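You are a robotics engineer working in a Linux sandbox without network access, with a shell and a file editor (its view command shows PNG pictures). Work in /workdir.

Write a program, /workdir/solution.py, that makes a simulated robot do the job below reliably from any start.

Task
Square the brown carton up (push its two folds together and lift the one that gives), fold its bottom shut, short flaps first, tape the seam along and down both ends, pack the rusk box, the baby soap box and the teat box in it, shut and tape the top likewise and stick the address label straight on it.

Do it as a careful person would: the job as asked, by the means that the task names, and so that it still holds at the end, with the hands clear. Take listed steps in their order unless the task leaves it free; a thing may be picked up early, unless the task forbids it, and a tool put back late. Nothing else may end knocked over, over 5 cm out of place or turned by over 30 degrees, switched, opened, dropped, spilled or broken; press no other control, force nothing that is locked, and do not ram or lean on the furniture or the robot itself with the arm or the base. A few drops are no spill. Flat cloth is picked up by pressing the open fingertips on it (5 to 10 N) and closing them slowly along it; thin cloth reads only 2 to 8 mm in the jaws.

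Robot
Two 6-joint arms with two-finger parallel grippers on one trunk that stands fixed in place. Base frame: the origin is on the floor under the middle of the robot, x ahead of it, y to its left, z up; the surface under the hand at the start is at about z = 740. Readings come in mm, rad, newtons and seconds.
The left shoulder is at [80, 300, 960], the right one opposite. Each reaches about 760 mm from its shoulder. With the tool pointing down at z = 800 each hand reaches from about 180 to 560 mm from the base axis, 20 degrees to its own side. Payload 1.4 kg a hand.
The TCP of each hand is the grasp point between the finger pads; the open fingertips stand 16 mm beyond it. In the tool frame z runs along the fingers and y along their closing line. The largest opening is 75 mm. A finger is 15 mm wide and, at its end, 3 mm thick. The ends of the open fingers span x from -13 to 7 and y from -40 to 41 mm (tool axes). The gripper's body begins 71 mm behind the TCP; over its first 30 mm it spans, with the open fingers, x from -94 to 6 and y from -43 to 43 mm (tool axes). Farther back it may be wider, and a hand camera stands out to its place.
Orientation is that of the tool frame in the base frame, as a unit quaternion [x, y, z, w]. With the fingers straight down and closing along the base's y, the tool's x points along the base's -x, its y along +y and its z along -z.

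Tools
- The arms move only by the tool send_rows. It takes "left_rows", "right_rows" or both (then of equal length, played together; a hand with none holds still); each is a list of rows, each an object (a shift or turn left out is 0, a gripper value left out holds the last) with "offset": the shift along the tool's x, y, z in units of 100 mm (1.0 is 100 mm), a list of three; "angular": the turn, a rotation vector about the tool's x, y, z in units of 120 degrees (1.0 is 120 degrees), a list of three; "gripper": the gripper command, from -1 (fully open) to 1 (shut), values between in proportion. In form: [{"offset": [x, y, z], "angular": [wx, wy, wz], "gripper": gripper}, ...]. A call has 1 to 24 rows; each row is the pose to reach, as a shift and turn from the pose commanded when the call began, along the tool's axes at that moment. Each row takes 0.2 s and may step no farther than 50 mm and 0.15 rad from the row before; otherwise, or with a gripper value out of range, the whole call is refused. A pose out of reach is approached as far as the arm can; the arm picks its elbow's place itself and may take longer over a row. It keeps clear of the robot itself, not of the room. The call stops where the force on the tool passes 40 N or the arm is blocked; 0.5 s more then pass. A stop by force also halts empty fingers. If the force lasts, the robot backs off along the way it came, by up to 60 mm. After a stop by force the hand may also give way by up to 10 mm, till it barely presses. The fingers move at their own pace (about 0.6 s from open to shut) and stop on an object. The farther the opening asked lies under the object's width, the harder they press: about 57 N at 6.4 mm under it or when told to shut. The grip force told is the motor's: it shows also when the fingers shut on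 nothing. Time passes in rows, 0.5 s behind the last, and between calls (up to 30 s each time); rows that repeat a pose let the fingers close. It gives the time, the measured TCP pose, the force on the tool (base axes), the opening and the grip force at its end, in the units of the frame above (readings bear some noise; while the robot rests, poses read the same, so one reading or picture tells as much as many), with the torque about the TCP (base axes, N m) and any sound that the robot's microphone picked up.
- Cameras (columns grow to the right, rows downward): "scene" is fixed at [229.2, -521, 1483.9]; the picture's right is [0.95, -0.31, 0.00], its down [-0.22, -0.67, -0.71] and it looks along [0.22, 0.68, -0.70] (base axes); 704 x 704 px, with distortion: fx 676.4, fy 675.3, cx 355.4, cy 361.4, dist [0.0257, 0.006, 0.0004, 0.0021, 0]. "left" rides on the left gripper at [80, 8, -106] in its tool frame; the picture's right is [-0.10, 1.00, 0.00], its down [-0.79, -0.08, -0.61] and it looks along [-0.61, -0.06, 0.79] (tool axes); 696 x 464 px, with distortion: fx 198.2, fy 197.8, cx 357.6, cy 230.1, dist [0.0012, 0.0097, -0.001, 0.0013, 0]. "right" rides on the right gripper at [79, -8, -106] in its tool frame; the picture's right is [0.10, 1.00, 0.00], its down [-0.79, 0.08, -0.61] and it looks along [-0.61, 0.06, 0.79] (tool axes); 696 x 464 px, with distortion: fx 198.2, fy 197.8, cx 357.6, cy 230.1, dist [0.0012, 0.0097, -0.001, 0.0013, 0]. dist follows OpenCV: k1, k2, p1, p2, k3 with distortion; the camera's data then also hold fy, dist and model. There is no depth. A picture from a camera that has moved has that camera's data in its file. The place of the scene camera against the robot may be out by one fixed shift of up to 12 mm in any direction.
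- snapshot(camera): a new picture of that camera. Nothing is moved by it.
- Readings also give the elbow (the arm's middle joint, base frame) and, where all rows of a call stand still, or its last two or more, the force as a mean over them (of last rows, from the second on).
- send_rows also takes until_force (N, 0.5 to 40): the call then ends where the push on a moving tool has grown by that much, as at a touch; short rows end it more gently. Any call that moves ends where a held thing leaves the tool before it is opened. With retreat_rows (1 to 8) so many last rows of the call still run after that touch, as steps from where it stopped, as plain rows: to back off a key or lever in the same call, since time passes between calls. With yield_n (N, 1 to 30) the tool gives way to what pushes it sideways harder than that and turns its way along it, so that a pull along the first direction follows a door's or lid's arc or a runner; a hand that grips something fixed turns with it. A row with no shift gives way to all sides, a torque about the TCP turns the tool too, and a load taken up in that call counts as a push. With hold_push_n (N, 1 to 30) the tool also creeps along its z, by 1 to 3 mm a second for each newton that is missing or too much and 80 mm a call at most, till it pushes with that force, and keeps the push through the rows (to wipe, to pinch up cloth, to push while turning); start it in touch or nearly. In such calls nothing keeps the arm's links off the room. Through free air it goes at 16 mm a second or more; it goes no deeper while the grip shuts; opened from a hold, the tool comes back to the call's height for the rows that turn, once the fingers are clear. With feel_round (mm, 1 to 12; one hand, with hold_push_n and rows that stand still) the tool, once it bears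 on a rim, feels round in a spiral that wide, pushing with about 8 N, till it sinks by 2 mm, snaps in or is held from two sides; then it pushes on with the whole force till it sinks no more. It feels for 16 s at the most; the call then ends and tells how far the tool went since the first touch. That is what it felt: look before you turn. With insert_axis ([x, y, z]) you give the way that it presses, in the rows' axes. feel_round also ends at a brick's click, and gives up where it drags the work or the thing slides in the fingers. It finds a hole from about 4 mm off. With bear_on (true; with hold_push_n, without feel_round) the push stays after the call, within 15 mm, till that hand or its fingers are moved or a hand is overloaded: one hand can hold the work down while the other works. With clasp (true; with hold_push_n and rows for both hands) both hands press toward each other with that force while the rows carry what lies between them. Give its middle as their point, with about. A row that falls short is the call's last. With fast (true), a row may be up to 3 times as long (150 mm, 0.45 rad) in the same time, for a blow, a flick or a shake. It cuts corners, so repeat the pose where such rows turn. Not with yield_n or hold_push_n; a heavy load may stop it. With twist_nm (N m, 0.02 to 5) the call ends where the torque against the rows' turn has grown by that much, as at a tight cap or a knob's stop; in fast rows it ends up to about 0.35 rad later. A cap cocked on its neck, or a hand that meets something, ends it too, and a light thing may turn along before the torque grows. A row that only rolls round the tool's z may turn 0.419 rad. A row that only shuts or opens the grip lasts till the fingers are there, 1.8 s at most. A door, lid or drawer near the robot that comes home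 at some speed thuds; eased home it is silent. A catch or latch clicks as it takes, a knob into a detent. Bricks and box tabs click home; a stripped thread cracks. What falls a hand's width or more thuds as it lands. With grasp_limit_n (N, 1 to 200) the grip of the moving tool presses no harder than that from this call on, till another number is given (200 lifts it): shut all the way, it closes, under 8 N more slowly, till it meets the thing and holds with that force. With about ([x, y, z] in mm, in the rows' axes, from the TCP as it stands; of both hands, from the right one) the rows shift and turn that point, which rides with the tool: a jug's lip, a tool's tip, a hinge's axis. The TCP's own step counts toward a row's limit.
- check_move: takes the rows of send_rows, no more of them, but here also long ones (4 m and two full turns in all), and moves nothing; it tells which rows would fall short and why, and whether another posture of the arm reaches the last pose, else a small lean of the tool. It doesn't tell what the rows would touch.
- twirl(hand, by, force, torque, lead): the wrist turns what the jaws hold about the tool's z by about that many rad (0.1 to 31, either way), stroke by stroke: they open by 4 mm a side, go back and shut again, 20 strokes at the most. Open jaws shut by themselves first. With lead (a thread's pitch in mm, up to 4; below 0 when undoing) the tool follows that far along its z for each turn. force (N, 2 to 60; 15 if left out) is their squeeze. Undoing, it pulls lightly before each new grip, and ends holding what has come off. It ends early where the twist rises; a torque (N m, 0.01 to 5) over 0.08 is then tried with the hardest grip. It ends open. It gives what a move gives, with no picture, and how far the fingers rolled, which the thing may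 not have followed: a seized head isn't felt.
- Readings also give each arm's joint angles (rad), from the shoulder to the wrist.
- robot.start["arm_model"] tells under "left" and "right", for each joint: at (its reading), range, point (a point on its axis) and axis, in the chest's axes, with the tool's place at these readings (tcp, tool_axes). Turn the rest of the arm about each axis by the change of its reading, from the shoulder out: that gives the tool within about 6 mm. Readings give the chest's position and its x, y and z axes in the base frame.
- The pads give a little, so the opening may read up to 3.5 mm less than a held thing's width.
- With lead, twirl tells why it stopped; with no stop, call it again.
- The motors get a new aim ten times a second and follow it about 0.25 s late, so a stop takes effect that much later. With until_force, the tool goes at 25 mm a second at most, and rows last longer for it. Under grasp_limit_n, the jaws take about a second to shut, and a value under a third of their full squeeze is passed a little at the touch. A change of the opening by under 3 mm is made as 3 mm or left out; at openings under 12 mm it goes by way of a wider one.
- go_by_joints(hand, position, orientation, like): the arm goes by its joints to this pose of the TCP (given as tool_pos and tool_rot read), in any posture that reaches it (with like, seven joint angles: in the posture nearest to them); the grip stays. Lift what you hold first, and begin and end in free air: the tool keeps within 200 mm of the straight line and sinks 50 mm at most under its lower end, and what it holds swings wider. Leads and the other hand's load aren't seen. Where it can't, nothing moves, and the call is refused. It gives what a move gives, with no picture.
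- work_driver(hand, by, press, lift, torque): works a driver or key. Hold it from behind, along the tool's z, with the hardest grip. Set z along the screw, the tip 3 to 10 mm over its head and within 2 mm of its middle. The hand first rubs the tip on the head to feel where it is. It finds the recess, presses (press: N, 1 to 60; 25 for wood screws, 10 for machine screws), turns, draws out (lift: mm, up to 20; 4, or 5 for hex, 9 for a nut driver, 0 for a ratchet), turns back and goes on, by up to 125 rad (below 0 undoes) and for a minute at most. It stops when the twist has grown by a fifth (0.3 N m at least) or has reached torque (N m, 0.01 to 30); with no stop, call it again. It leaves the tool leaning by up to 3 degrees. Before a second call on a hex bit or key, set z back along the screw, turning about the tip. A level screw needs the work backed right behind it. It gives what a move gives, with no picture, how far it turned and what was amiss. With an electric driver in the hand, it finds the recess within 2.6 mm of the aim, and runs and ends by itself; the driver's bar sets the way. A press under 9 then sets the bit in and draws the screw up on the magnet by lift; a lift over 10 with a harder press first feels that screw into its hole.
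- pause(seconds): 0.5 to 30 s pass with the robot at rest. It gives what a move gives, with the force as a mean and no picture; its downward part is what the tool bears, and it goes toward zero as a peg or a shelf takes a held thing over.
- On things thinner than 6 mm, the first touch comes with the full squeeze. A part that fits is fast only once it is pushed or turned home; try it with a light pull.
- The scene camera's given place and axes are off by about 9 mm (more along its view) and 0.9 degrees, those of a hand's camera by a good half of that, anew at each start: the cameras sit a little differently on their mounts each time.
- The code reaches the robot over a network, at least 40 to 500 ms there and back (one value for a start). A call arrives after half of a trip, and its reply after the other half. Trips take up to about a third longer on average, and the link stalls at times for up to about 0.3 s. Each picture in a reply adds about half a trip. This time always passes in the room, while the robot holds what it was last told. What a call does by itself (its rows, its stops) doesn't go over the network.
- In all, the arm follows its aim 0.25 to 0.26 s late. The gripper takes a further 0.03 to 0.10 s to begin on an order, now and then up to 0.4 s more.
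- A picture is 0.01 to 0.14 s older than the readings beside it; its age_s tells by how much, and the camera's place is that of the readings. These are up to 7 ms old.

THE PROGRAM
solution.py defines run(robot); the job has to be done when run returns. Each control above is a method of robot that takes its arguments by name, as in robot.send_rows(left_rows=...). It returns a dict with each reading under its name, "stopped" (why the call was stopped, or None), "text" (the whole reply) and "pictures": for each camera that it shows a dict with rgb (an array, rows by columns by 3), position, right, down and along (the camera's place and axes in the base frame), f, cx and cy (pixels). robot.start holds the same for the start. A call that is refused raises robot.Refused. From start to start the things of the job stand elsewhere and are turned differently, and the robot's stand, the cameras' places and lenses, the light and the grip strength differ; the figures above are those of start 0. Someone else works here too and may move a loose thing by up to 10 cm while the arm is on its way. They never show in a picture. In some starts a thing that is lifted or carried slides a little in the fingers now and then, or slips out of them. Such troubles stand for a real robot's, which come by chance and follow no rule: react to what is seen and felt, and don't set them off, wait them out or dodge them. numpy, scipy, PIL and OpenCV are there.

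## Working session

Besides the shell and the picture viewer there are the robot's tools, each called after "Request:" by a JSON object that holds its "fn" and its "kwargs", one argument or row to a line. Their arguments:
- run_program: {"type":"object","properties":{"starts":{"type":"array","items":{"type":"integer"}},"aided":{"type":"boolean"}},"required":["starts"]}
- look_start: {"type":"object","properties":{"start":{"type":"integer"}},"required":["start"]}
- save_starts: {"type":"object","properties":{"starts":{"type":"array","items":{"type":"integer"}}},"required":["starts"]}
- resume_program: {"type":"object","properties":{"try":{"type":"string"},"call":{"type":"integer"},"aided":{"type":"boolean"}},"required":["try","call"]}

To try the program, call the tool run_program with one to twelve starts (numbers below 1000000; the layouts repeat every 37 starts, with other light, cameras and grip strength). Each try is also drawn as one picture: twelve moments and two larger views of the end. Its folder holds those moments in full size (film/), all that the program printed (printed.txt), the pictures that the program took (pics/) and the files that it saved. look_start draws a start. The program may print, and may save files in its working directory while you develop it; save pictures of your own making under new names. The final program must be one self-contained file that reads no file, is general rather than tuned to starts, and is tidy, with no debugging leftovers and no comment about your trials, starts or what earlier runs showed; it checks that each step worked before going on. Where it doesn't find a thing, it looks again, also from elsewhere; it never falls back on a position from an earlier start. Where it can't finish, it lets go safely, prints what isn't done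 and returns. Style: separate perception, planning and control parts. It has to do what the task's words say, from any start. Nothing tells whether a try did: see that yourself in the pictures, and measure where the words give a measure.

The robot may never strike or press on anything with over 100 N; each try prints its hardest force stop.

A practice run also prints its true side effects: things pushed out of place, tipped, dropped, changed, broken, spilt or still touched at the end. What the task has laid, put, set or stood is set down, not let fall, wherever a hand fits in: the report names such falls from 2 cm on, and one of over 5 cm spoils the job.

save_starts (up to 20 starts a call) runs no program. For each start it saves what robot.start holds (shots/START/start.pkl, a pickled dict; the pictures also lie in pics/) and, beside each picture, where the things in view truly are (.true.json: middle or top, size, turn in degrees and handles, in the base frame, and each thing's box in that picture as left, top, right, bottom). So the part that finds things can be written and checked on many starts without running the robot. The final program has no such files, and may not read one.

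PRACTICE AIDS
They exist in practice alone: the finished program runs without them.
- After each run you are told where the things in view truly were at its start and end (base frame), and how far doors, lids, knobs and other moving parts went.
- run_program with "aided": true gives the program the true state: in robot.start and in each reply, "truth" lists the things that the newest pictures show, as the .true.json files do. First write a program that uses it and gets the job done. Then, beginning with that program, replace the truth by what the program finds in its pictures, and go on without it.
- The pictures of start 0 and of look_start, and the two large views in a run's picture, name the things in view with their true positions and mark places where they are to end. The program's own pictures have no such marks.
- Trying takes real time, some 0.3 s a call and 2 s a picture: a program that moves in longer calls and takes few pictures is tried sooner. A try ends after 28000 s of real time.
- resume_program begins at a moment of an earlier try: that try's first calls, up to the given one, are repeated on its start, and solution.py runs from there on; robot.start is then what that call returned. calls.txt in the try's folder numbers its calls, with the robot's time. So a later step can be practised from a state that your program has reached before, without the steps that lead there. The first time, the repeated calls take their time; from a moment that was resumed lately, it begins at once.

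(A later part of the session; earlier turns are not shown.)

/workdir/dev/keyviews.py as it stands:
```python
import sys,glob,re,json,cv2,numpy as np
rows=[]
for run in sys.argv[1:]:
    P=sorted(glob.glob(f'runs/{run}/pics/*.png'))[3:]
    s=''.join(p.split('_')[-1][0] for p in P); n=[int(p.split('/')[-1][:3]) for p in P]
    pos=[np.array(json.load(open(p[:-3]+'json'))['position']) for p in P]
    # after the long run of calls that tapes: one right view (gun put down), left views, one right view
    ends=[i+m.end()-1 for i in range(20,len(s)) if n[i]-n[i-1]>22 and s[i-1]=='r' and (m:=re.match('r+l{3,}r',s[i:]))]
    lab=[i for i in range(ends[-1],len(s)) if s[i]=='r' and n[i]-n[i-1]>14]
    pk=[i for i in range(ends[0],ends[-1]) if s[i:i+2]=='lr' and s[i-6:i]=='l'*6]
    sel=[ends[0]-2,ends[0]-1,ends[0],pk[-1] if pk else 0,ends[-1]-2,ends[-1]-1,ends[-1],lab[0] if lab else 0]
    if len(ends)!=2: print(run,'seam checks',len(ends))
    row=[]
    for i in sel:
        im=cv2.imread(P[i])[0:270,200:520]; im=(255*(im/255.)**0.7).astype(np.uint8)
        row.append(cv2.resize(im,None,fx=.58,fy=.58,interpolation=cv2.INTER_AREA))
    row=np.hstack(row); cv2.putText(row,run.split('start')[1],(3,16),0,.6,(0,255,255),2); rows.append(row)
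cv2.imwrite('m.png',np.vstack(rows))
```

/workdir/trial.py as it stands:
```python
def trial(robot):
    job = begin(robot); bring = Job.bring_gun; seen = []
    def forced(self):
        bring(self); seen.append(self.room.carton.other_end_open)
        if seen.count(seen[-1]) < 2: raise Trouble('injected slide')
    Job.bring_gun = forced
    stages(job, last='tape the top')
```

Request:
{"fn": "run_program", "kwargs": {
  "starts": [965348,324561,180080,421598,138728,544624,601172,770413,259907,888231]
}}

```text
start 965348: the program ran to its end; ended at 1142 s after 557 calls; force stops 0; side effects: none; picture: runs/149_start965348/film.png
truly, at the start (base frame, mm): brown carton middle [312.0, -163.0, 742.0], turned -135.0 degrees; rusk box middle [396.0, 64.0, 760.0], turned -121.0 degrees; brown carton inside top [280.0, -132.0, 818.0], turned -135.0 degrees; baby soap box middle [467.0, -15.0, 756.0], turned -135.0 degrees; teat box middle [553.0, 100.0, 760.0], turned 162.0 degrees; address label middle [573.0, -92.0, 815.0], turned -135.0 degrees; brown carton left wall middle [337.0, -139.0, 748.0], turned to 2.0 degrees (shut 90.0, open 0.0); cooktop dial middle [480.0, 593.0, 887.0], turned to 210.0 degrees (shut 210.0, open 0.0); brown carton left bottom flap middle [277.0, -79.0, 748.0], turned to 0.0 degrees (shut 90.0, open 0.0); brown carton front bottom flap middle [249.0, -101.0, 742.0], turned to 0.0 degrees (shut 90.0, open 0.0); brown carton back wall middle [206.0, -269.0, 751.0], turned to 178.0 degrees (shut 90.0, open 0.0); brown carton left top flap middle [397.0, -199.0, 748.0], turned to 0.0 degrees (shut 90.0, open 0.0); brown carton front top flap middle [375.0, -226.0, 742.0], turned to 0.0 degrees (shut 90.0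, open 0.0); brown carton back bottom flap middle [143.0, -207.0, 751.0], turned to 0.0 degrees (shut 90.0, open 0.0); brown carton back top flap middle [269.0, -332.0, 751.0], turned to 0.0 degrees (shut 90.0, open 0.0); label feeder middle [591.0, -110.0, 777.0], turned -135.0 degrees
truly, at the end (base frame, mm): brown carton middle [337.0, -273.0, 792.0], turned 128.0 degrees; address label middle [376.0, -243.0, 845.0], turned -143.0 degrees; brown carton left top flap middle [443.0, -283.0, 839.0], turned to 89.9 degrees (shut 90.0, open 0.0); brown carton front top flap middle [367.0, -249.0, 843.0], turned to 90.3 degrees (shut 90.0, open 0.0); brown carton left wall middle [466.0, -313.0, 792.0], turned to 89.6 degrees (shut 90.0, open 0.0); carton leaflet middle [492.0, -481.0, 873.0], turned -134.0 degrees; brown carton back top flap middle [428.0, -201.0, 843.0], turned to 90.2 degrees (shut 90.0, open 0.0); brown carton right top flap middle [352.0, -167.0, 839.0], turned to 89.9 degrees (shut 90.0, open 0.0); brown carton back wall middle [458.0, -178.0, 792.0], turned to 90.4 degrees (shut 90.0, open 0.0); brown carton right wall middle [329.0, -137.0, 792.0], turned to 89.6 degrees (shut 90.0, open 0.0); label feeder middle [591.0, -110.0, 777.0], turned -135.0 degrees
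truly, parts that move: brown carton left wall turns from 90 (shut) to 0 (open) degrees: 2 at the start, 2 to 135 on the way, 89.6 at the end; cooktop dial turns from 210 (shut) to 0 (open) degrees: 210 at the start, 210 to 210 on the way, 210 at the end; brown carton left bottom flap turns from 90 (shut) to 0 (open) degrees: 0 at the start, -9.4 to 157.7 on the way, 89.7 at the end; brown carton front bottom flap turns from 90 (shut) to 0 (open) degrees: 0 at the start, -2.2 to 90.3 on the way, 90 at the end; brown carton back wall turns from 90 (shut) to 0 (open) degrees: 178 at the start, 45 to 178 on the way, 90.4 at the end; brown carton left top flap turns from 90 (shut) to 0 (open) degrees: 0 at the start, 0 to 94.6 on the way, 89.9 at the end; brown carton front top flap turns from 90 (shut) to 0 (open) degrees: 0 at the start, -1 to 90.3 on the way, 90.3 at the end; brown carton back bottom flap turns from 90 (shut) to 0 (open) degrees: 0 at the start, -1.4 to 90.3 on the way, 90 at the end
The carton is packed, taped and labelled.

start 324561: the program ran to its end; ended at 595 s after 238 calls; force stops 0; side effects: none; picture: runs/149_start324561/film.png
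truly, at the start (base frame, mm): rusk box middle [376.0, 226.0, 760.0], turned -96.0 degrees; brown carton inside top [441.0, 5.0, 818.0], turned -90.0 degrees; baby soap box middle [491.0, 220.0, 756.0], turned -90.0 degrees; teat box middle [441.0, 380.0, 760.0], turned -68.0 degrees; address label middle [620.0, 240.0, 815.0], turned -90.0 degrees; brown carton front bottom flap middle [397.0, 5.0, 742.0], turned to 0.0 degrees (shut 90.0, open 0.0); brown carton back bottom flap middle [397.0, -145.0, 751.0], turned to 0.0 degrees (shut 90.0, open 0.0); brown carton left bottom flap middle [401.0, 40.0, 748.0], turned to 0.0 degrees (shut 90.0, open 0.0); brown carton right bottom flap middle [401.0, -180.0, 744.0], turned to -0.0 degrees (shut 90.0, open 0.0); brown carton back wall middle [486.0, -145.0, 751.0], turned to 178.0 degrees (shut 90.0, open 0.0); brown carton left wall middle [486.0, 40.0, 748.0], turned to 2.0 degrees (shut 90.0, open 0.0); brown carton right wall middle [486.0, -180.0, 744.0], turned to 2.0 degrees (shut 90.0, open 0.0); brown carton front top flap middle [575.0, 5.0, 742.0], turned to 0.0 degrees (shut 90.0, open 0.0); brown carton back top flap middle [575.0, -145.0, 751.0], turned to 0.0 degrees (shut 90.0, open 0.0); brown carton left top flap middle [571.0, 40.0, 748.0], turned to 0.0 degrees (shut 90.0, open 0.0); label feeder middle [646.0, 240.0, 777.0], turned -90.0 degrees
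truly, at the end (base frame, mm): brown carton middle [341.0, -111.0, 866.0], turned -40.0 degrees; rusk box middle [424.0, 251.0, 760.0], turned -97.0 degrees; brown carton inside top [390.0, -52.0, 911.0], turned -40.0 degrees; baby soap box middle [491.0, 220.0, 756.0], turned -90.0 degrees; teat box middle [441.0, 380.0, 760.0], turned -68.0 degrees; address label middle [620.0, 240.0, 815.0], turned -90.0 degrees; blue tape gun middle [421.0, -447.0, 769.0], turned -93.0 degrees; brown carton front bottom flap middle [340.0, -111.0, 955.0], turned to -1.5 degrees (shut 90.0, open 0.0); brown carton right wall middle [477.0, -126.0, 866.0], turned to 88.5 degrees (shut 90.0, open 0.0); brown carton right bottom flap middle [449.0, -100.0, 915.0], turned to 87.3 degrees (shut 90.0, open 0.0); brown carton right top flap middle [477.0, -126.0, 782.0], turned to -0.0 degrees (shut 90.0, open 0.0); brown carton front top flap middle [341.0, -110.0, 778.0], turned to 1.6 degrees (shut 90.0, open 0.0); brown carton left wall middle [307.0, 19.0, 866.0], turned to 88.5 degrees (shut 90.0, open 0.0); brown carton left bottom flap middle [335.0, -6.0, 917.0], turned to 84.7 degrees (shut 90.0, open 0.0); brown carton back bottom flap middle [429.0, -13.0, 948.0], turned to 35.6 degrees (shut 90.0, open 0.0); brown carton back wall middle [443.0, 4.0, 866.0], turned to 91.5 degrees (shut 90.0, open 0.0)
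truly, parts that move: brown carton front bottom flap turns from 90 (shut) to 0 (open) degrees: 0 at the start, -6.1 to 0.7 on the way, -1.5 at the end; brown carton back bottom flap turns from 90 (shut) to 0 (open) degrees: 0 at the start, -1.4 to 64.3 on the way, 35.6 at the end; brown carton left bottom flap turns from 90 (shut) to 0 (open) degrees: 0 at the start, -10.8 to 142.6 on the way, 84.7 at the end; brown carton right bottom flap turns from 90 (shut) to 0 (open) degrees: -0 at the start, -0 to 104.3 on the way, 87.3 at the end; brown carton back wall turns from 90 (shut) to 0 (open) degrees: 178 at the start, 45 to 178 on the way, 91.5 at the end; brown carton left wall turns from 90 (shut) to 0 (open) degrees: 2 at the start, 2 to 135 on the way, 88.5 at the end; brown carton right wall turns from 90 (shut) to 0 (open) degrees: 2 at the start, 2 to 135 on the way, 88.5 at the end; brown carton front top flap turns from 90 (shut) to 0 (open) degrees: 0 at the start, -1 to 1.6 on the way, 1.6 at the end
Trying to fold the bottom: the near short flap does not give
Trying to fold the bottom: the jaws did not get the near long flap
Trying to fold the bottom: no free way for the left arm
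Trying to fold the bottom: the jaws did not get the flap
Not done: fold the bottom, tape the bottom, turn the carton over, pack the rusk box, pack the baby soap box, pack the teat box, fold the top, tape the top, take the label, stick the label on, put the tape gun back

start 180080: the program ran to its end; ended at 1059 s after 569 calls; force stops 0; side effects: none; picture: runs/149_start180080/film.png
truly, at the start (base frame, mm): brown carton middle [312.0, -163.0, 742.0], turned -135.0 degrees; rusk box middle [385.0, 76.0, 760.0], turned -127.0 degrees; brown carton inside top [280.0, -132.0, 818.0], turned -135.0 degrees; baby soap box middle [467.0, -15.0, 756.0], turned -135.0 degrees; teat box middle [554.0, 120.0, 760.0], turned -138.0 degrees; address label middle [573.0, -92.0, 815.0], turned -135.0 degrees; brown carton left wall middle [337.0, -139.0, 748.0], turned to 2.0 degrees (shut 90.0, open 0.0); brown carton left top flap middle [397.0, -199.0, 748.0], turned to 0.0 degrees (shut 90.0, open 0.0); brown carton front top flap middle [375.0, -226.0, 742.0], turned to 0.0 degrees (shut 90.0, open 0.0); brown carton left bottom flap middle [277.0, -79.0, 748.0], turned to 0.0 degrees (shut 90.0, open 0.0); brown carton front bottom flap middle [249.0, -101.0, 742.0], turned to 0.0 degrees (shut 90.0, open 0.0); brown carton back wall middle [206.0, -269.0, 751.0], turned to 178.0 degrees (shut 90.0, open 0.0); brown carton back top flap middle [269.0, -332.0, 751.0], turned to 0.0 degrees (shut 90.0, open 0.0); brown carton back bottom flap middle [143.0, -207.0, 751.0], turned to 0.0 degrees (shut 90.0, open 0.0); label feeder middle [591.0, -110.0, 777.0], turned -135.0 degrees; carton leaflet middle [518.0, -472.0, 873.0], turned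 -134.0 degrees
truly, at the end (base frame, mm): brown carton middle [328.0, -262.0, 792.0], turned 122.0 degrees; address label middle [367.0, -238.0, 846.0], turned -149.0 degrees; brown carton left top flap middle [431.0, -284.0, 839.0], turned to 89.9 degrees (shut 90.0, open 0.0); brown carton front top flap middle [360.0, -242.0, 843.0], turned to 90.3 degrees (shut 90.0, open 0.0); brown carton left wall middle [452.0, -317.0, 792.0], turned to 89.7 degrees (shut 90.0, open 0.0); carton leaflet middle [518.0, -472.0, 873.0], turned -134.0 degrees; brown carton back top flap middle [426.0, -201.0, 843.0], turned to 90.2 degrees (shut 90.0, open 0.0); brown carton right top flap middle [354.0, -159.0, 839.0], turned to 90.0 degrees (shut 90.0, open 0.0); brown carton back wall middle [458.0, -181.0, 792.0], turned to 90.3 degrees (shut 90.0, open 0.0); brown carton right wall middle [334.0, -126.0, 792.0], turned to 89.7 degrees (shut 90.0, open 0.0); label feeder middle [591.0, -110.0, 777.0], turned -135.0 degrees; blue tape gun middle [29.0, -516.0, 769.0], turned -33.0 degrees
truly, parts that move: brown carton left wall turns from 90 (shut) to 0 (open) degrees: 2 at the start, 2 to 135 on the way, 89.7 at the end; brown carton left top flap turns from 90 (shut) to 0 (open) degrees: 0 at the start, 0 to 91.9 on the way, 89.9 at the end; brown carton front top flap turns from 90 (shut) to 0 (open) degrees: 0 at the start, -0.8 to 90.3 on the way, 90.3 at the end; brown carton left bottom flap turns from 90 (shut) to 0 (open) degrees: 0 at the start, -9.7 to 158.8 on the way, 89.7 at the end; brown carton front bottom flap turns from 90 (shut) to 0 (open) degrees: 0 at the start, -4.4 to 90.3 on the way, 90 at the end; brown carton back wall turns from 90 (shut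) to 0 (open) degrees: 178 at the start, 45 to 178 on the way, 90.3 at the end; brown carton back top flap turns from 90 (shut) to 0 (open) degrees: 0 at the start, 0 to 90.3 on the way, 90.2 at the end; brown carton back bottom flap turns from 90 (shut) to 0 (open) degrees: 0 at the start, -1.4 to 90.3 on the way, 90 at the end
The carton is packed, taped and labelled.

start 421598: the program ran to its end; ended at 899 s after 496 calls; force stops 0; side effects: none; picture: runs/149_start421598/film.png
truly, at the start (base frame, mm): brown carton middle [486.0, -45.0, 742.0], turned -90.0 degrees; rusk box middle [396.0, 170.0, 760.0], turned -90.0 degrees; brown carton inside top [441.0, -45.0, 818.0], turned -90.0 degrees; baby soap box middle [491.0, 170.0, 756.0], turned -90.0 degrees; teat box middle [500.0, 349.0, 760.0], turned 35.0 degrees; address label middle [620.0, 190.0, 815.0], turned -90.0 degrees; brown carton left bottom flap middle [401.0, -10.0, 748.0], turned to 0.0 degrees (shut 90.0, open 0.0); brown carton front bottom flap middle [397.0, -45.0, 742.0], turned to 0.0 degrees (shut 90.0, open 0.0); brown carton back bottom flap middle [397.0, -195.0, 751.0], turned to 0.0 degrees (shut 90.0, open 0.0); brown carton left wall middle [486.0, -10.0, 748.0], turned to 2.0 degrees (shut 90.0, open 0.0); brown carton right bottom flap middle [401.0, -230.0, 744.0], turned to -0.0 degrees (shut 90.0, open 0.0); brown carton back wall middle [486.0, -195.0, 751.0], turned to 178.0 degrees (shut 90.0, open 0.0); brown carton right wall middle [486.0, -230.0, 744.0], turned to 2.0 degrees (shut 90.0, open 0.0); brown carton left top flap middle [571.0, -10.0, 748.0], turned to 0.0 degrees (shut 90.0, open 0.0); brown carton front top flap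 middle [575.0, -45.0, 742.0], turned to 0.0 degrees (shut 90.0, open 0.0); brown carton back top flap middle [575.0, -195.0, 751.0], turned to 0.0 degrees (shut 90.0, open 0.0)
truly, at the end (base frame, mm): brown carton middle [419.0, -131.0, 792.0], turned 133.0 degrees; address label middle [456.0, -96.0, 845.0], turned -137.0 degrees; blue tape gun middle [501.0, -490.0, 769.0], turned 17.0 degrees; brown carton front top flap middle [447.0, -104.0, 843.0], turned to 90.3 degrees (shut 90.0, open 0.0); brown carton left top flap middle [524.0, -132.0, 839.0], turned to 89.9 degrees (shut 90.0, open 0.0); brown carton left wall middle [550.0, -159.0, 792.0], turned to 89.1 degrees (shut 90.0, open 0.0); brown carton front bottom flap middle [447.0, -104.0, 742.0], turned to 90.0 degrees (shut 90.0, open 0.0); brown carton back top flap middle [502.0, -50.0, 843.0], turned to 90.2 degrees (shut 90.0, open 0.0); brown carton right top flap middle [424.0, -23.0, 839.0], turned to 89.9 degrees (shut 90.0, open 0.0); brown carton right wall middle [398.0, 5.0, 792.0], turned to 89.1 degrees (shut 90.0, open 0.0); label feeder middle [646.0, 190.0, 777.0], turned -90.0 degrees; brown carton back wall middle [530.0, -24.0, 792.0], turned to 90.9 degrees (shut 90.0, open 0.0)
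truly, parts that move: brown carton left bottom flap turns from 90 (shut) to 0 (open) degrees: 0 at the start, -9.3 to 160.6 on the way, 89.7 at the end; brown carton front bottom flap turns from 90 (shut) to 0 (open) degrees: 0 at the start, -2.6 to 90.3 on the way, 90 at the end; brown carton back bottom flap turns from 90 (shut) to 0 (open) degrees: 0 at the start, -1.4 to 90.3 on the way, 90 at the end; brown carton left wall turns from 90 (shut) to 0 (open) degrees: 2 at the start, 2 to 135 on the way, 89.1 at the end; brown carton right bottom flap turns from 90 (shut) to 0 (open) degrees: -0 at the start, -0 to 96.8 on the way, 89.7 at the end; brown carton back wall turns from 90 (shut) to 0 (open) degrees: 178 at the start, 45 to 178 on the way, 90.9 at the end; brown carton right wall turns from 90 (shut) to 0 (open) degrees: 2 at the start, 2 to 135 on the way, 89.1 at the end; brown carton left top flap turns from 90 (shut) to 0 (open) degrees: 0 at the start, -1.4 to 91.7 on the way, 89.9 at the end
The carton is packed, taped and labelled.

start 138728: the program ran to its end; ended at 1130 s after 558 calls; force stops 0; side effects: none; picture: runs/149_start138728/film.png
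truly, at the start (base frame, mm): brown carton middle [312.0, -163.0, 742.0], turned -135.0 degrees; rusk box middle [395.0, 68.0, 760.0], turned -137.0 degrees; brown carton inside top [280.0, -132.0, 818.0], turned -135.0 degrees; baby soap box middle [467.0, -15.0, 756.0], turned -135.0 degrees; teat box middle [565.0, 126.0, 760.0], turned 120.0 degrees; address label middle [573.0, -92.0, 815.0], turned -135.0 degrees; brown carton left wall middle [337.0, -139.0, 748.0], turned to 2.0 degrees (shut 90.0, open 0.0); brown carton left bottom flap middle [277.0, -79.0, 748.0], turned to 0.0 degrees (shut 90.0, open 0.0); brown carton front bottom flap middle [249.0, -101.0, 742.0], turned to 0.0 degrees (shut 90.0, open 0.0); brown carton left top flap middle [397.0, -199.0, 748.0], turned to 0.0 degrees (shut 90.0, open 0.0); brown carton front top flap middle [375.0, -226.0, 742.0], turned to 0.0 degrees (shut 90.0, open 0.0); brown carton back wall middle [206.0, -269.0, 751.0], turned to 178.0 degrees (shut 90.0, open 0.0); brown carton back bottom flap middle [143.0, -207.0, 751.0], turned to 0.0 degrees (shut 90.0, open 0.0); brown carton back top flap middle [269.0, -332.0, 751.0], turned to 0.0 degrees (shut 90.0, open 0.0); label feeder middle [591.0, -110.0, 777.0], turned -135.0 degrees; carton leaflet middle [532.0, -455.0, 873.0], turned -136.0 degrees
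truly, at the end (base frame, mm): brown carton middle [335.0, -271.0, 792.0], turned 127.0 degrees; address label middle [374.0, -247.0, 845.0], turned -144.0 degrees; brown carton left top flap middle [440.0, -284.0, 839.0], turned to 89.9 degrees (shut 90.0, open 0.0); brown carton front top flap middle [366.0, -249.0, 843.0], turned to 90.3 degrees (shut 90.0, open 0.0); brown carton left wall middle [463.0, -314.0, 792.0], turned to 89.3 degrees (shut 90.0, open 0.0); carton leaflet middle [532.0, -455.0, 873.0], turned -136.0 degrees; brown carton back top flap middle [427.0, -201.0, 843.0], turned to 90.2 degrees (shut 90.0, open 0.0); brown carton right top flap middle [352.0, -166.0, 839.0], turned to 90.0 degrees (shut 90.0, open 0.0); brown carton back wall middle [457.0, -178.0, 792.0], turned to 90.7 degrees (shut 90.0, open 0.0); brown carton right wall middle [329.0, -135.0, 792.0], turned to 89.3 degrees (shut 90.0, open 0.0); label feeder middle [591.0, -110.0, 777.0], turned -135.0 degrees; blue tape gun middle [36.0, -521.0, 769.0], turned -28.0 degrees
truly, parts that move: brown carton left wall turns from 90 (shut) to 0 (open) degrees: 2 at the start, 2 to 135 on the way, 89.3 at the end; brown carton left bottom flap turns from 90 (shut) to 0 (open) degrees: 0 at the start, -9.1 to 159.2 on the way, 89.7 at the end; brown carton front bottom flap turns from 90 (shut) to 0 (open) degrees: 0 at the start, -2 to 90.3 on the way, 90 at the end; brown carton left top flap turns from 90 (shut) to 0 (open) degrees: 0 at the start, 0 to 92.8 on the way, 89.9 at the end; brown carton front top flap turns from 90 (shut) to 0 (open) degrees: 0 at the start, -1.3 to 90.3 on the way, 90.3 at the end; brown carton back wall turns from 90 (shut) to 0 (open) degrees: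 178 at the start, 45 to 178 on the way, 90.7 at the end; brown carton back bottom flap turns from 90 (shut) to 0 (open) degrees: 0 at the start, -1.4 to 90.3 on the way, 90 at the end; brown carton back top flap turns from 90 (shut) to 0 (open) degrees: 0 at the start, 0 to 90.3 on the way, 90.2 at the end
The carton is packed, taped and labelled.

start 544624: the program ran to its end; ended at 1077 s after 501 calls; force stops 0; side effects: none; picture: runs/149_start544624/film.png
truly, at the start (base frame, mm): brown carton middle [486.0, -45.0, 742.0], turned -90.0 degrees; rusk box middle [374.0, 173.0, 760.0], turned -95.0 degrees; brown carton inside top [441.0, -45.0, 818.0], turned -90.0 degrees; baby soap box middle [491.0, 170.0, 756.0], turned -90.0 degrees; teat box middle [464.0, 338.0, 760.0], turned -71.0 degrees; address label middle [620.0, 190.0, 815.0], turned -90.0 degrees; brown carton left bottom flap middle [401.0, -10.0, 748.0], turned to 0.0 degrees (shut 90.0, open 0.0); brown carton front bottom flap middle [397.0, -45.0, 742.0], turned to 0.0 degrees (shut 90.0, open 0.0); brown carton back bottom flap middle [397.0, -195.0, 751.0], turned to 0.0 degrees (shut 90.0, open 0.0); brown carton left wall middle [486.0, -10.0, 748.0], turned to 2.0 degrees (shut 90.0, open 0.0); brown carton right bottom flap middle [401.0, -230.0, 744.0], turned to -0.0 degrees (shut 90.0, open 0.0); brown carton back wall middle [486.0, -195.0, 751.0], turned to 178.0 degrees (shut 90.0, open 0.0); brown carton right wall middle [486.0, -230.0, 744.0], turned to 2.0 degrees (shut 90.0, open 0.0); brown carton left top flap middle [571.0, -10.0, 748.0], turned to 0.0 degrees (shut 90.0, open 0.0); brown carton front top flap middle [575.0, -45.0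, 742.0], turned to 0.0 degrees (shut 90.0, open 0.0); brown carton back top flap middle [575.0, -195.0, 751.0], turned to 0.0 degrees (shut 90.0, open 0.0)
truly, at the end (base frame, mm): brown carton middle [416.0, -132.0, 792.0], turned 132.0 degrees; address label middle [450.0, -97.0, 846.0], turned -138.0 degrees; blue tape gun middle [518.0, -482.0, 769.0], turned 13.0 degrees; brown carton front top flap middle [445.0, -106.0, 843.0], turned to 90.3 degrees (shut 90.0, open 0.0); brown carton left top flap middle [521.0, -134.0, 839.0], turned to 89.9 degrees (shut 90.0, open 0.0); brown carton left wall middle [547.0, -162.0, 792.0], turned to 88.4 degrees (shut 90.0, open 0.0); brown carton front bottom flap middle [445.0, -106.0, 742.0], turned to 90.0 degrees (shut 90.0, open 0.0); brown carton back top flap middle [499.0, -51.0, 843.0], turned to 90.2 degrees (shut 90.0, open 0.0); brown carton right top flap middle [423.0, -23.0, 839.0], turned to 90.0 degrees (shut 90.0, open 0.0); brown carton right wall middle [397.0, 4.0, 792.0], turned to 88.4 degrees (shut 90.0, open 0.0); label feeder middle [646.0, 190.0, 777.0], turned -90.0 degrees; brown carton back wall middle [528.0, -26.0, 792.0], turned to 91.6 degrees (shut 90.0, open 0.0)
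truly, parts that move: brown carton left bottom flap turns from 90 (shut) to 0 (open) degrees: 0 at the start, -9.1 to 158.8 on the way, 89.7 at the end; brown carton front bottom flap turns from 90 (shut) to 0 (open) degrees: 0 at the start, -1.5 to 90.3 on the way, 90 at the end; brown carton back bottom flap turns from 90 (shut) to 0 (open) degrees: 0 at the start, -1.4 to 90.3 on the way, 90 at the end; brown carton left wall turns from 90 (shut) to 0 (open) degrees: 2 at the start, 2 to 135 on the way, 88.4 at the end; brown carton right bottom flap turns from 90 (shut) to 0 (open) degrees: -0 at the start, -0 to 93.8 on the way, 89.7 at the end; brown carton back wall turns from 90 (shut) to 0 (open) degrees: 178 at the start, 45 to 178 on the way, 91.6 at the end; brown carton right wall turns from 90 (shut) to 0 (open) degrees: 2 at the start, 2 to 135 on the way, 88.4 at the end; brown carton left top flap turns from 90 (shut) to 0 (open) degrees: 0 at the start, -0.3 to 91.4 on the way, 89.9 at the end
The carton is packed, taped and labelled.

start 601172: the program ran to its end; ended at 1099 s after 608 calls; force stops 0; side effects: none; picture: runs/149_start601172/film.png
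truly, at the start (base frame, mm): brown carton middle [382.0, -234.0, 742.0], turned -135.0 degrees; rusk box middle [457.0, -5.0, 760.0], turned -136.0 degrees; brown carton inside top [351.0, -203.0, 818.0], turned -135.0 degrees; baby soap box middle [542.0, -82.0, 756.0], turned -143.0 degrees; teat box middle [628.0, 58.0, 760.0], turned -152.0 degrees; address label middle [643.0, -163.0, 815.0], turned -135.0 degrees; brown carton back wall middle [276.0, -340.0, 751.0], turned to 178.0 degrees (shut 90.0, open 0.0); brown carton back top flap middle [339.0, -403.0, 751.0], turned to 0.0 degrees (shut 90.0, open 0.0); brown carton back bottom flap middle [214.0, -277.0, 751.0], turned to 0.0 degrees (shut 90.0, open 0.0); brown carton left wall middle [407.0, -209.0, 748.0], turned to 2.0 degrees (shut 90.0, open 0.0); brown carton front top flap middle [445.0, -297.0, 742.0], turned to 0.0 degrees (shut 90.0, open 0.0); brown carton front bottom flap middle [320.0, -171.0, 742.0], turned to 0.0 degrees (shut 90.0, open 0.0); brown carton left top flap middle [467.0, -269.0, 748.0], turned to 0.0 degrees (shut 90.0, open 0.0); brown carton left bottom flap middle [347.0, -149.0, 748.0], turned to 0.0 degrees (shut 90.0, open 0.0); carton leaflet middle [598.0, -518.0, 873.0], turned -139.0 degrees; label feeder middle [662.0, -181.0, 777.0], turned -135.0 degrees
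truly, at the end (base frame, mm): brown carton middle [333.0, -268.0, 792.0], turned 127.0 degrees; address label middle [374.0, -244.0, 845.0], turned -144.0 degrees; brown carton left top flap middle [438.0, -281.0, 839.0], turned to 89.9 degrees (shut 90.0, open 0.0); brown carton front top flap middle [364.0, -245.0, 843.0], turned to 90.2 degrees (shut 90.0, open 0.0); brown carton left wall middle [462.0, -311.0, 792.0], turned to 89.5 degrees (shut 90.0, open 0.0); brown carton back top flap middle [425.0, -198.0, 843.0], turned to 90.2 degrees (shut 90.0, open 0.0); brown carton right top flap middle [351.0, -162.0, 839.0], turned to 89.9 degrees (shut 90.0, open 0.0); brown carton back wall middle [456.0, -175.0, 792.0], turned to 90.5 degrees (shut 90.0, open 0.0); carton leaflet middle [598.0, -518.0, 873.0], turned -139.0 degrees; brown carton right wall middle [328.0, -132.0, 792.0], turned to 89.5 degrees (shut 90.0, open 0.0); blue tape gun middle [113.0, -583.0, 769.0], turned -32.0 degrees; label feeder middle [661.0, -181.0, 777.0], turned -135.0 degrees
truly, parts that move: brown carton back wall turns from 90 (shut) to 0 (open) degrees: 178 at the start, 45 to 178 on the way, 90.5 at the end; brown carton back top flap turns from 90 (shut) to 0 (open) degrees: 0 at the start, -0.7 to 90.3 on the way, 90.2 at the end; brown carton back bottom flap turns from 90 (shut) to 0 (open) degrees: 0 at the start, -1.4 to 90.3 on the way, 90 at the end; brown carton left wall turns from 90 (shut) to 0 (open) degrees: 2 at the start, 2 to 135 on the way, 89.5 at the end; brown carton front top flap turns from 90 (shut) to 0 (open) degrees: 0 at the start, -2.8 to 90.3 on the way, 90.2 at the end; brown carton front bottom flap turns from 90 (shut) to 0 (open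) degrees: 0 at the start, -0.1 to 90.3 on the way, 90 at the end; brown carton left top flap turns from 90 (shut) to 0 (open) degrees: 0 at the start, 0 to 91.6 on the way, 89.9 at the end; brown carton left bottom flap turns from 90 (shut) to 0 (open) degrees: 0 at the start, -9.7 to 158.9 on the way, 89.7 at the end
Trying to put the tape gun back: stopped in row 4 (right hand): the held thing left the tool; the commanded pose is now the measured one
The carton is packed, taped and labelled.

start 770413: the program ran to its end; ended at 1020 s after 517 calls; force stops 0; side effects: none; picture: runs/149_start770413/film.png
truly, at the start (base frame, mm): brown carton middle [436.0, -45.0, 742.0], turned -90.0 degrees; rusk box middle [336.0, 177.0, 760.0], turned -81.0 degrees; brown carton inside top [391.0, -45.0, 818.0], turned -90.0 degrees; baby soap box middle [437.0, 176.0, 756.0], turned -89.0 degrees; teat box middle [394.0, 326.0, 760.0], turned 46.0 degrees; address label middle [570.0, 190.0, 815.0], turned -90.0 degrees; brown carton left bottom flap middle [351.0, -10.0, 748.0], turned to 0.0 degrees (shut 90.0, open 0.0); brown carton front bottom flap middle [347.0, -45.0, 742.0], turned to 0.0 degrees (shut 90.0, open 0.0); brown carton back bottom flap middle [347.0, -195.0, 751.0], turned to 0.0 degrees (shut 90.0, open 0.0); brown carton left wall middle [436.0, -10.0, 748.0], turned to 2.0 degrees (shut 90.0, open 0.0); label feeder middle [596.0, 190.0, 777.0], turned -90.0 degrees; brown carton right bottom flap middle [351.0, -230.0, 744.0], turned to -0.0 degrees (shut 90.0, open 0.0); brown carton back wall middle [436.0, -195.0, 751.0], turned to 178.0 degrees (shut 90.0, open 0.0); brown carton left top flap middle [521.0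, -10.0, 748.0], turned to 0.0 degrees (shut 90.0, open 0.0); brown carton right wall middle [436.0, -230.0, 744.0], turned to 2.0 degrees (shut 90.0, open 0.0); brown carton front top flap middle [525.0, -45.0, 742.0], turned to 0.0 degrees (shut 90.0, open 0.0)
truly, at the end (base frame, mm): brown carton middle [421.0, -131.0, 792.0], turned 132.0 degrees; address label middle [455.0, -100.0, 846.0], turned -138.0 degrees; blue tape gun middle [500.0, -464.0, 769.0], turned 1.0 degrees; brown carton front top flap middle [449.0, -105.0, 843.0], turned to 90.3 degrees (shut 90.0, open 0.0); brown carton left top flap middle [526.0, -133.0, 839.0], turned to 89.9 degrees (shut 90.0, open 0.0); brown carton left wall middle [552.0, -161.0, 792.0], turned to 88.7 degrees (shut 90.0, open 0.0); brown carton front bottom flap middle [449.0, -105.0, 742.0], turned to 90.0 degrees (shut 90.0, open 0.0); label feeder middle [596.0, 190.0, 777.0], turned -90.0 degrees; brown carton back top flap middle [504.0, -51.0, 843.0], turned to 90.2 degrees (shut 90.0, open 0.0); brown carton right top flap middle [428.0, -23.0, 839.0], turned to 90.0 degrees (shut 90.0, open 0.0); brown carton right wall middle [401.0, 5.0, 792.0], turned to 88.7 degrees (shut 90.0, open 0.0); brown carton back wall middle [532.0, -25.0, 792.0], turned to 91.3 degrees (shut 90.0, open 0.0)
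truly, parts that move: brown carton left bottom flap turns from 90 (shut) to 0 (open) degrees: 0 at the start, -9.5 to 162.2 on the way, 89.7 at the end; brown carton front bottom flap turns from 90 (shut) to 0 (open) degrees: 0 at the start, -1.5 to 90.3 on the way, 90 at the end; brown carton back bottom flap turns from 90 (shut) to 0 (open) degrees: 0 at the start, -1.4 to 90.3 on the way, 90 at the end; brown carton left wall turns from 90 (shut) to 0 (open) degrees: 2 at the start, 2 to 135 on the way, 88.7 at the end; brown carton right bottom flap turns from 90 (shut) to 0 (open) degrees: -0 at the start, -0.2 to 90 on the way, 89.7 at the end; brown carton back wall turns from 90 (shut) to 0 (open) degrees: 178 at the start, 45 to 178 on the way, 91.3 at the end; brown carton left top flap turns from 90 (shut) to 0 (open) degrees: 0 at the start, -0.8 to 93.5 on the way, 89.9 at the end; brown carton right wall turns from 90 (shut) to 0 (open) degrees: 2 at the start, 2 to 135 on the way, 88.7 at the end
Trying to put the tape gun back: stopped in row 4 (right hand): the held thing left the tool; the commanded pose is now the measured one
The carton is packed, taped and labelled.

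start 259907: the program ran to its end; ended at 997 s after 490 calls; force stops 0; side effects: none; picture: runs/149_start259907/film.png
truly, at the start (base frame, mm): brown carton middle [478.0, -12.0, 742.0], turned -89.0 degrees; rusk box middle [396.0, 220.0, 760.0], turned -90.0 degrees; brown carton inside top [433.0, -12.0, 818.0], turned -89.0 degrees; baby soap box middle [491.0, 220.0, 756.0], turned -90.0 degrees; teat box middle [463.0, 378.0, 760.0], turned -105.0 degrees; address label middle [620.0, 240.0, 815.0], turned -90.0 degrees; brown carton left bottom flap middle [393.0, 23.0, 748.0], turned to 0.0 degrees (shut 90.0, open 0.0); brown carton front bottom flap middle [389.0, -13.0, 742.0], turned to 0.0 degrees (shut 90.0, open 0.0); brown carton back bottom flap middle [391.0, -162.0, 751.0], turned to 0.0 degrees (shut 90.0, open 0.0); brown carton left wall middle [478.0, 24.0, 748.0], turned to 2.0 degrees (shut 90.0, open 0.0); brown carton back wall middle [480.0, -161.0, 751.0], turned to 178.0 degrees (shut 90.0, open 0.0); brown carton left top flap middle [563.0, 25.0, 748.0], turned to 0.0 degrees (shut 90.0, open 0.0); brown carton front top flap middle [567.0, -11.0, 742.0], turned to 0.0 degrees (shut 90.0, open 0.0); brown carton back top flap middle [569.0, -160.0, 751.0], turned to 0.0 degrees (shut 90.0, open 0.0); label feeder middle [646.0, 240.0, 777.0], turned -90.0 degrees
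truly, at the end (base frame, mm): brown carton middle [417.0, -127.0, 792.0], turned 132.0 degrees; address label middle [450.0, -92.0, 845.0], turned -138.0 degrees; blue tape gun middle [545.0, -412.0, 769.0], turned -1.0 degrees; brown carton front top flap middle [446.0, -101.0, 843.0], turned to 90.3 degrees (shut 90.0, open 0.0); brown carton left top flap middle [523.0, -130.0, 839.0], turned to 90.0 degrees (shut 90.0, open 0.0); brown carton left wall middle [549.0, -158.0, 792.0], turned to 89.2 degrees (shut 90.0, open 0.0); brown carton back top flap middle [502.0, -49.0, 843.0], turned to 90.2 degrees (shut 90.0, open 0.0); brown carton right wall middle [400.0, 8.0, 792.0], turned to 89.2 degrees (shut 90.0, open 0.0); brown carton right top flap middle [425.0, -20.0, 839.0], turned to 90.0 degrees (shut 90.0, open 0.0); label feeder middle [646.0, 240.0, 777.0], turned -90.0 degrees; brown carton back wall middle [531.0, -23.0, 792.0], turned to 90.8 degrees (shut 90.0, open 0.0)
truly, parts that move: brown carton left bottom flap turns from 90 (shut) to 0 (open) degrees: 0 at the start, -8.8 to 160 on the way, 89.7 at the end; brown carton front bottom flap turns from 90 (shut) to 0 (open) degrees: 0 at the start, -0.1 to 90.3 on the way, 90 at the end; brown carton back bottom flap turns from 90 (shut) to 0 (open) degrees: 0 at the start, -1.4 to 90.3 on the way, 90 at the end; brown carton left wall turns from 90 (shut) to 0 (open) degrees: 2 at the start, 2 to 135 on the way, 89.2 at the end; brown carton back wall turns from 90 (shut) to 0 (open) degrees: 178 at the start, 45 to 178 on the way, 90.8 at the end; brown carton left top flap turns from 90 (shut) to 0 (open) degrees: 0 at the start, -0.5 to 93.5 on the way, 90 at the end; brown carton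 front top flap turns from 90 (shut) to 0 (open) degrees: 0 at the start, -1.8 to 90.3 on the way, 90.3 at the end; brown carton back top flap turns from 90 (shut) to 0 (open) degrees: 0 at the start, -3.6 to 90.3 on the way, 90.2 at the end
The carton is packed, taped and labelled.

start 888231: the program ran to its end; ended at 963 s after 520 calls; force stops 0; side effects: none; picture: runs/149_start888231/film.png
truly, at the start (base frame, mm): brown carton middle [483.0, -65.0, 742.0], turned -89.0 degrees; rusk box middle [389.0, 172.0, 760.0], turned -94.0 degrees; brown carton inside top [439.0, -66.0, 818.0], turned -89.0 degrees; baby soap box middle [491.0, 170.0, 756.0], turned -90.0 degrees; teat box middle [482.0, 345.0, 760.0], turned 137.0 degrees; address label middle [620.0, 190.0, 815.0], turned -90.0 degrees; brown carton left bottom flap middle [398.0, -32.0, 748.0], turned to 0.0 degrees (shut 90.0, open 0.0); brown carton front bottom flap middle [394.0, -67.0, 742.0], turned to 0.0 degrees (shut 90.0, open 0.0); brown carton back bottom flap middle [397.0, -217.0, 751.0], turned to 0.0 degrees (shut 90.0, open 0.0); brown carton left wall middle [483.0, -30.0, 748.0], turned to 2.0 degrees (shut 90.0, open 0.0); brown carton right bottom flap middle [402.0, -252.0, 744.0], turned to -0.0 degrees (shut 90.0, open 0.0); brown carton back wall middle [486.0, -215.0, 751.0], turned to 178.0 degrees (shut 90.0, open 0.0); brown carton right wall middle [487.0, -250.0, 744.0], turned to 2.0 degrees (shut 90.0, open 0.0); brown carton left top flap middle [567.0, -28.0, 748.0], turned to 0.0 degrees (shut 90.0, open 0.0); brown carton front top flap middle [572.0, -63.0, 742.0], turned to 0.0 degrees (shut 90.0, open 0.0); label feeder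 middle [646.0, 190.0, 777.0], turned -90.0 degrees
truly, at the end (base frame, mm): brown carton middle [412.0, -128.0, 792.0], turned 131.0 degrees; address label middle [445.0, -95.0, 845.0], turned -139.0 degrees; blue tape gun middle [505.0, -471.0, 769.0], turned -2.0 degrees; brown carton front top flap middle [441.0, -103.0, 843.0], turned to 90.3 degrees (shut 90.0, open 0.0); brown carton left top flap middle [518.0, -132.0, 839.0], turned to 89.9 degrees (shut 90.0, open 0.0); brown carton left wall middle [544.0, -161.0, 792.0], turned to 89.6 degrees (shut 90.0, open 0.0); brown carton front bottom flap middle [441.0, -103.0, 742.0], turned to 90.0 degrees (shut 90.0, open 0.0); brown carton back top flap middle [498.0, -51.0, 843.0], turned to 90.2 degrees (shut 90.0, open 0.0); brown carton right top flap middle [421.0, -22.0, 839.0], turned to 89.9 degrees (shut 90.0, open 0.0); brown carton right wall middle [395.0, 7.0, 792.0], turned to 89.6 degrees (shut 90.0, open 0.0); cooktop dial middle [70.0, 609.0, 887.0], turned to 210.0 degrees (shut 210.0, open 0.0); label feeder middle [646.0, 190.0, 777.0], turned -90.0 degrees; brown carton back wall middle [527.0, -26.0, 792.0], turned to 90.4 degrees (shut 90.0, open 0.0)
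truly, parts that move: brown carton left bottom flap turns from 90 (shut) to 0 (open) degrees: 0 at the start, -9.6 to 157.4 on the way, 89.7 at the end; brown carton front bottom flap turns from 90 (shut) to 0 (open) degrees: 0 at the start, -0.1 to 90.3 on the way, 90 at the end; brown carton back bottom flap turns from 90 (shut) to 0 (open) degrees: 0 at the start, -3.1 to 90.3 on the way, 90 at the end; brown carton left wall turns from 90 (shut) to 0 (open) degrees: 2 at the start, 2 to 135 on the way, 89.6 at the end; brown carton right bottom flap turns from 90 (shut) to 0 (open) degrees: -0 at the start, -0.5 to 90 on the way, 89.7 at the end; brown carton back wall turns from 90 (shut) to 0 (open) degrees: 178 at the start, 45 to 178 on the way, 90.4 at the end; brown carton right wall turns from 90 (shut) to 0 (open) degrees: 2 at the start, 2 to 135 on the way, 89.6 at the end; brown carton left top flap turns from 90 (shut) to 0 (open) degrees: 0 at the start, -3.3 to 91.5 on the way, 89.9 at the end
Trying to pack the rusk box: stopped in row 6 (left hand): the held thing left the tool; the commanded pose is now the measured one
Trying to pack the baby soap box: stopped in row 6 (left hand): the held thing left the tool; the commanded pose is now the measured one
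The carton is packed, taped and labelled.
```

```bash
cd /workdir && python3 dev/keyviews.py $(ls runs | grep ^149_ | grep -v 324561) && cp m.png m149.png; ls runs/149_start324561/pics | grep png | tr '\n' ' '; grep snapshot runs/149_start324561/calls.txt | awk '{printf "%s@%s ", $1, $2}'
```

```text
000_left.png 000_right.png 000_scene.png 005_left.png 007_left.png 010_left.png 014_right.png 018_right.png 020_right.png 024_right.png 027_right.png 029_right.png 032_right.png 036_right.png 040_left.png 043_left.png 045_left.png 048_left.png 052_left.png 056_right.png 083_left.png 087_left.png 090_left.png 094_left.png 103_right.png 107_right.png 120_right.png 125_right.png 128_right.png 131_right.png 134_right.png 163_right.png 165_right.png 169_left.png 172_left.png 176_right.png 179_right.png 182_right.png 185_right.png 189_left.png 193_left.png 231_right.png 234_right.png 238_right.png 241_left.png 244_left.png 248_right.png 251_right.png 258_right.png 261_left.png 263_left.png 266_right.png 269_right.png 271_right.png 4@6.3 6@11.2 8@13.8 11@20.8 14@28.5 16@31.4 19@60.1 21@66.3 23@68.5 25@71.9 28@80.0 31@89.8 33@95.8 35@98.0 37@101.3 40@109.1 43@118.0 64@174.2 67@183.4 70@192.8 73@196.8 81@214.6 84@219.2 96@237.2 100@247.8 103@256.4 105@262.7 108@267.0 134@321.9 136@327.1 139@334.8 142@344.3 145@354.9 148@366.0 150@371.6 153@377.7 157@384.8 160@393.7 195@471.2 198@480.2 201@491.7 204@500.1 207@508.7 210@519.2 213@529.1 219@543.8 222@552.0 224@558.7 227@568.2 229@572.8 231@576.2 
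```

View /workdir/m149.png

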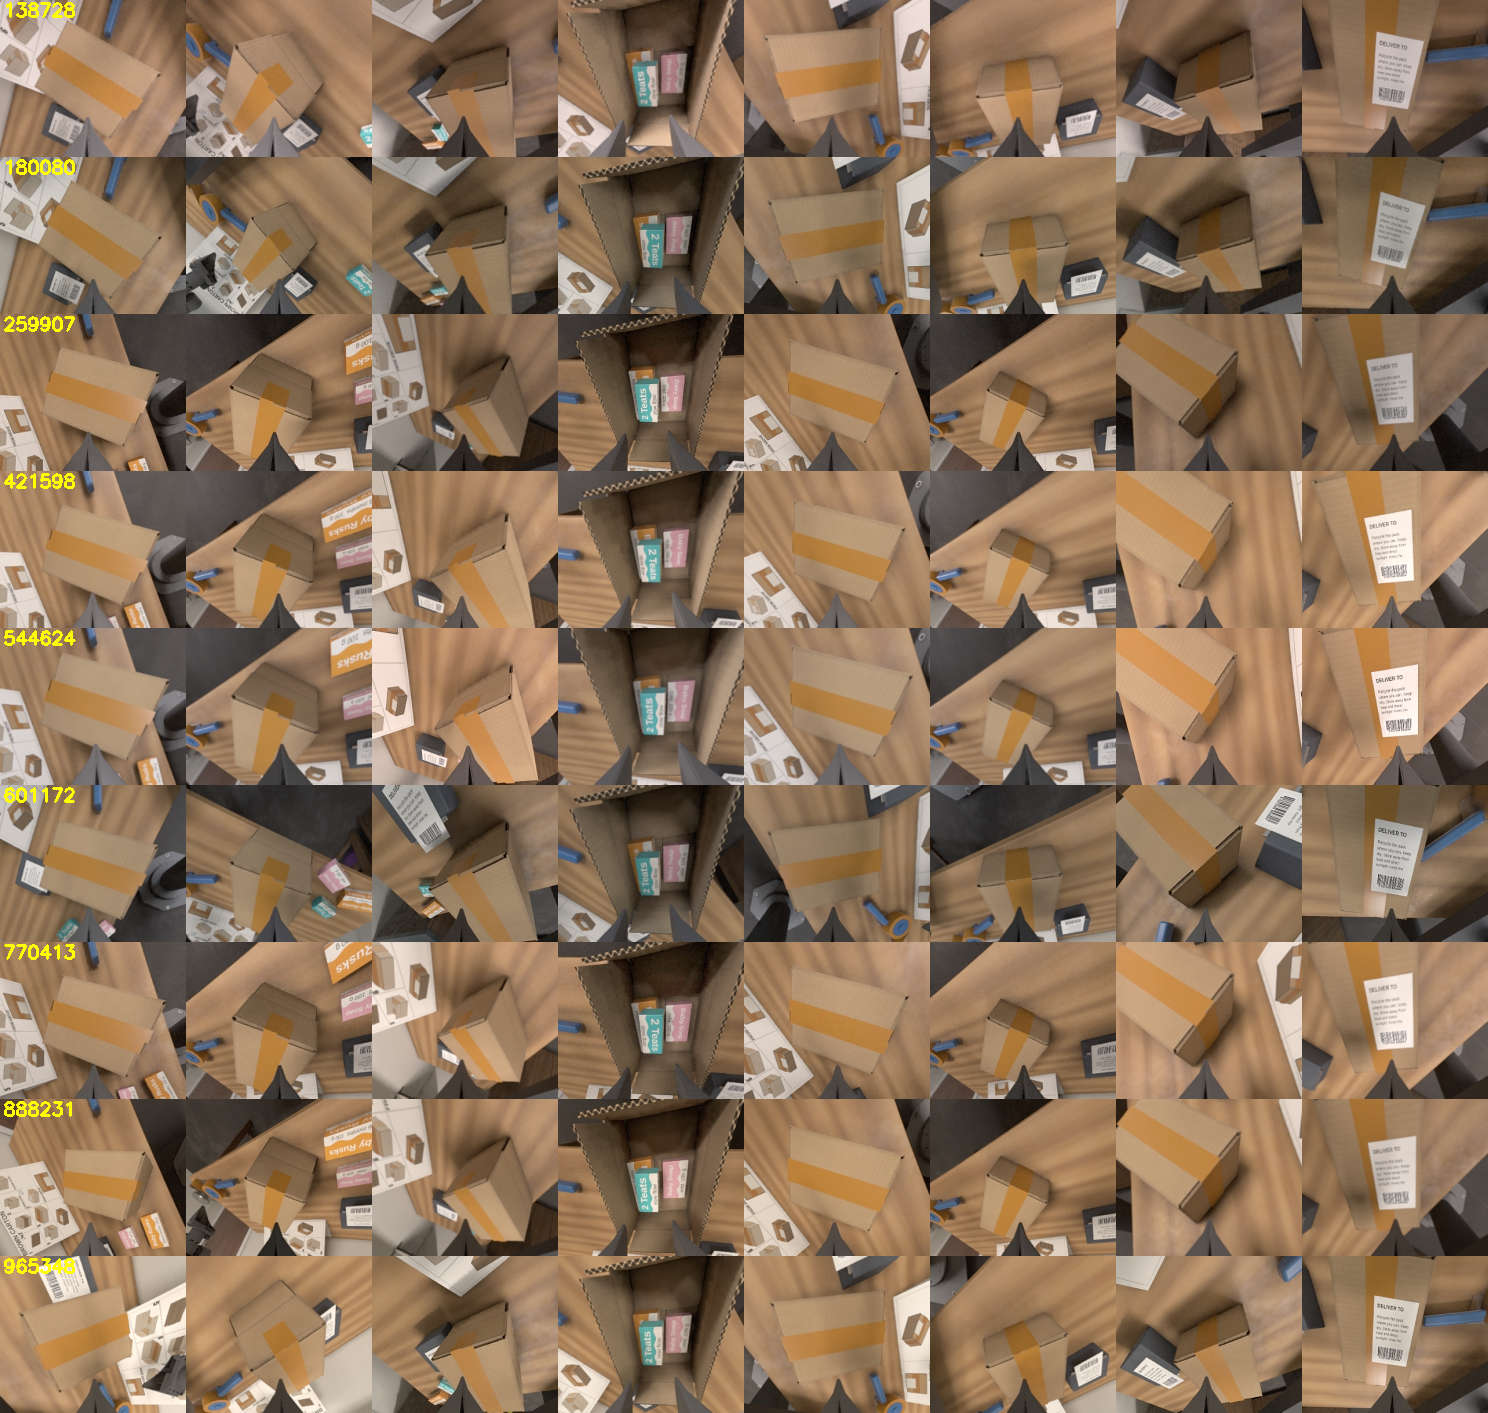

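View /workdir/runs/149_start324561/film.png

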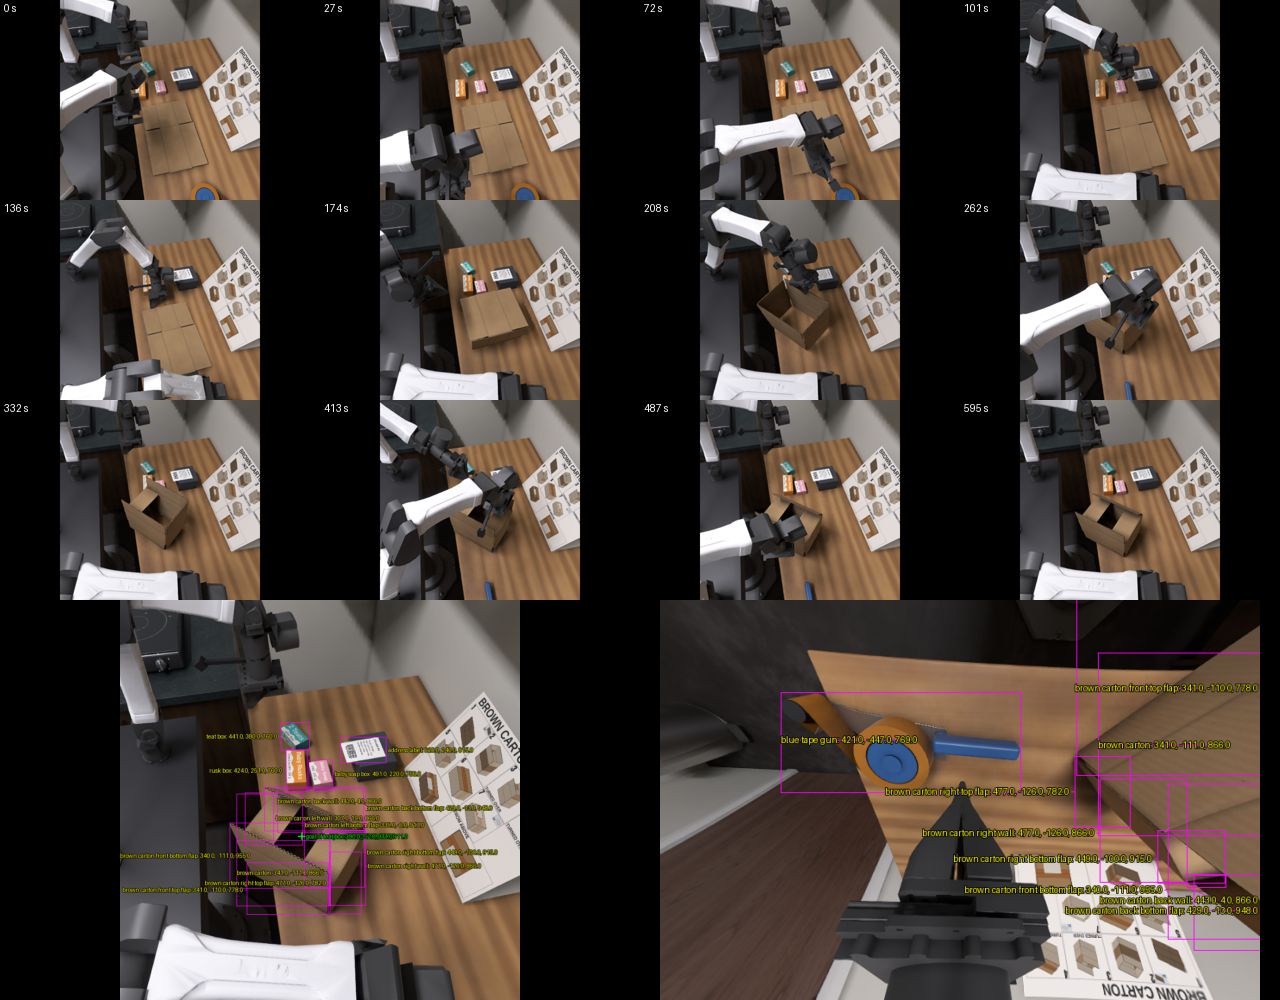

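```bash
cd /workdir && cp -r src dev/src_v7 && echo 'def trial(robot): stages(begin(robot), "find", "fold the bottom")' > trial.py && for f in src/[a-h]_*.py dev/harness.py trial.py; do cat $f; echo; echo; done > solution.py
```

```text
(no output)
```

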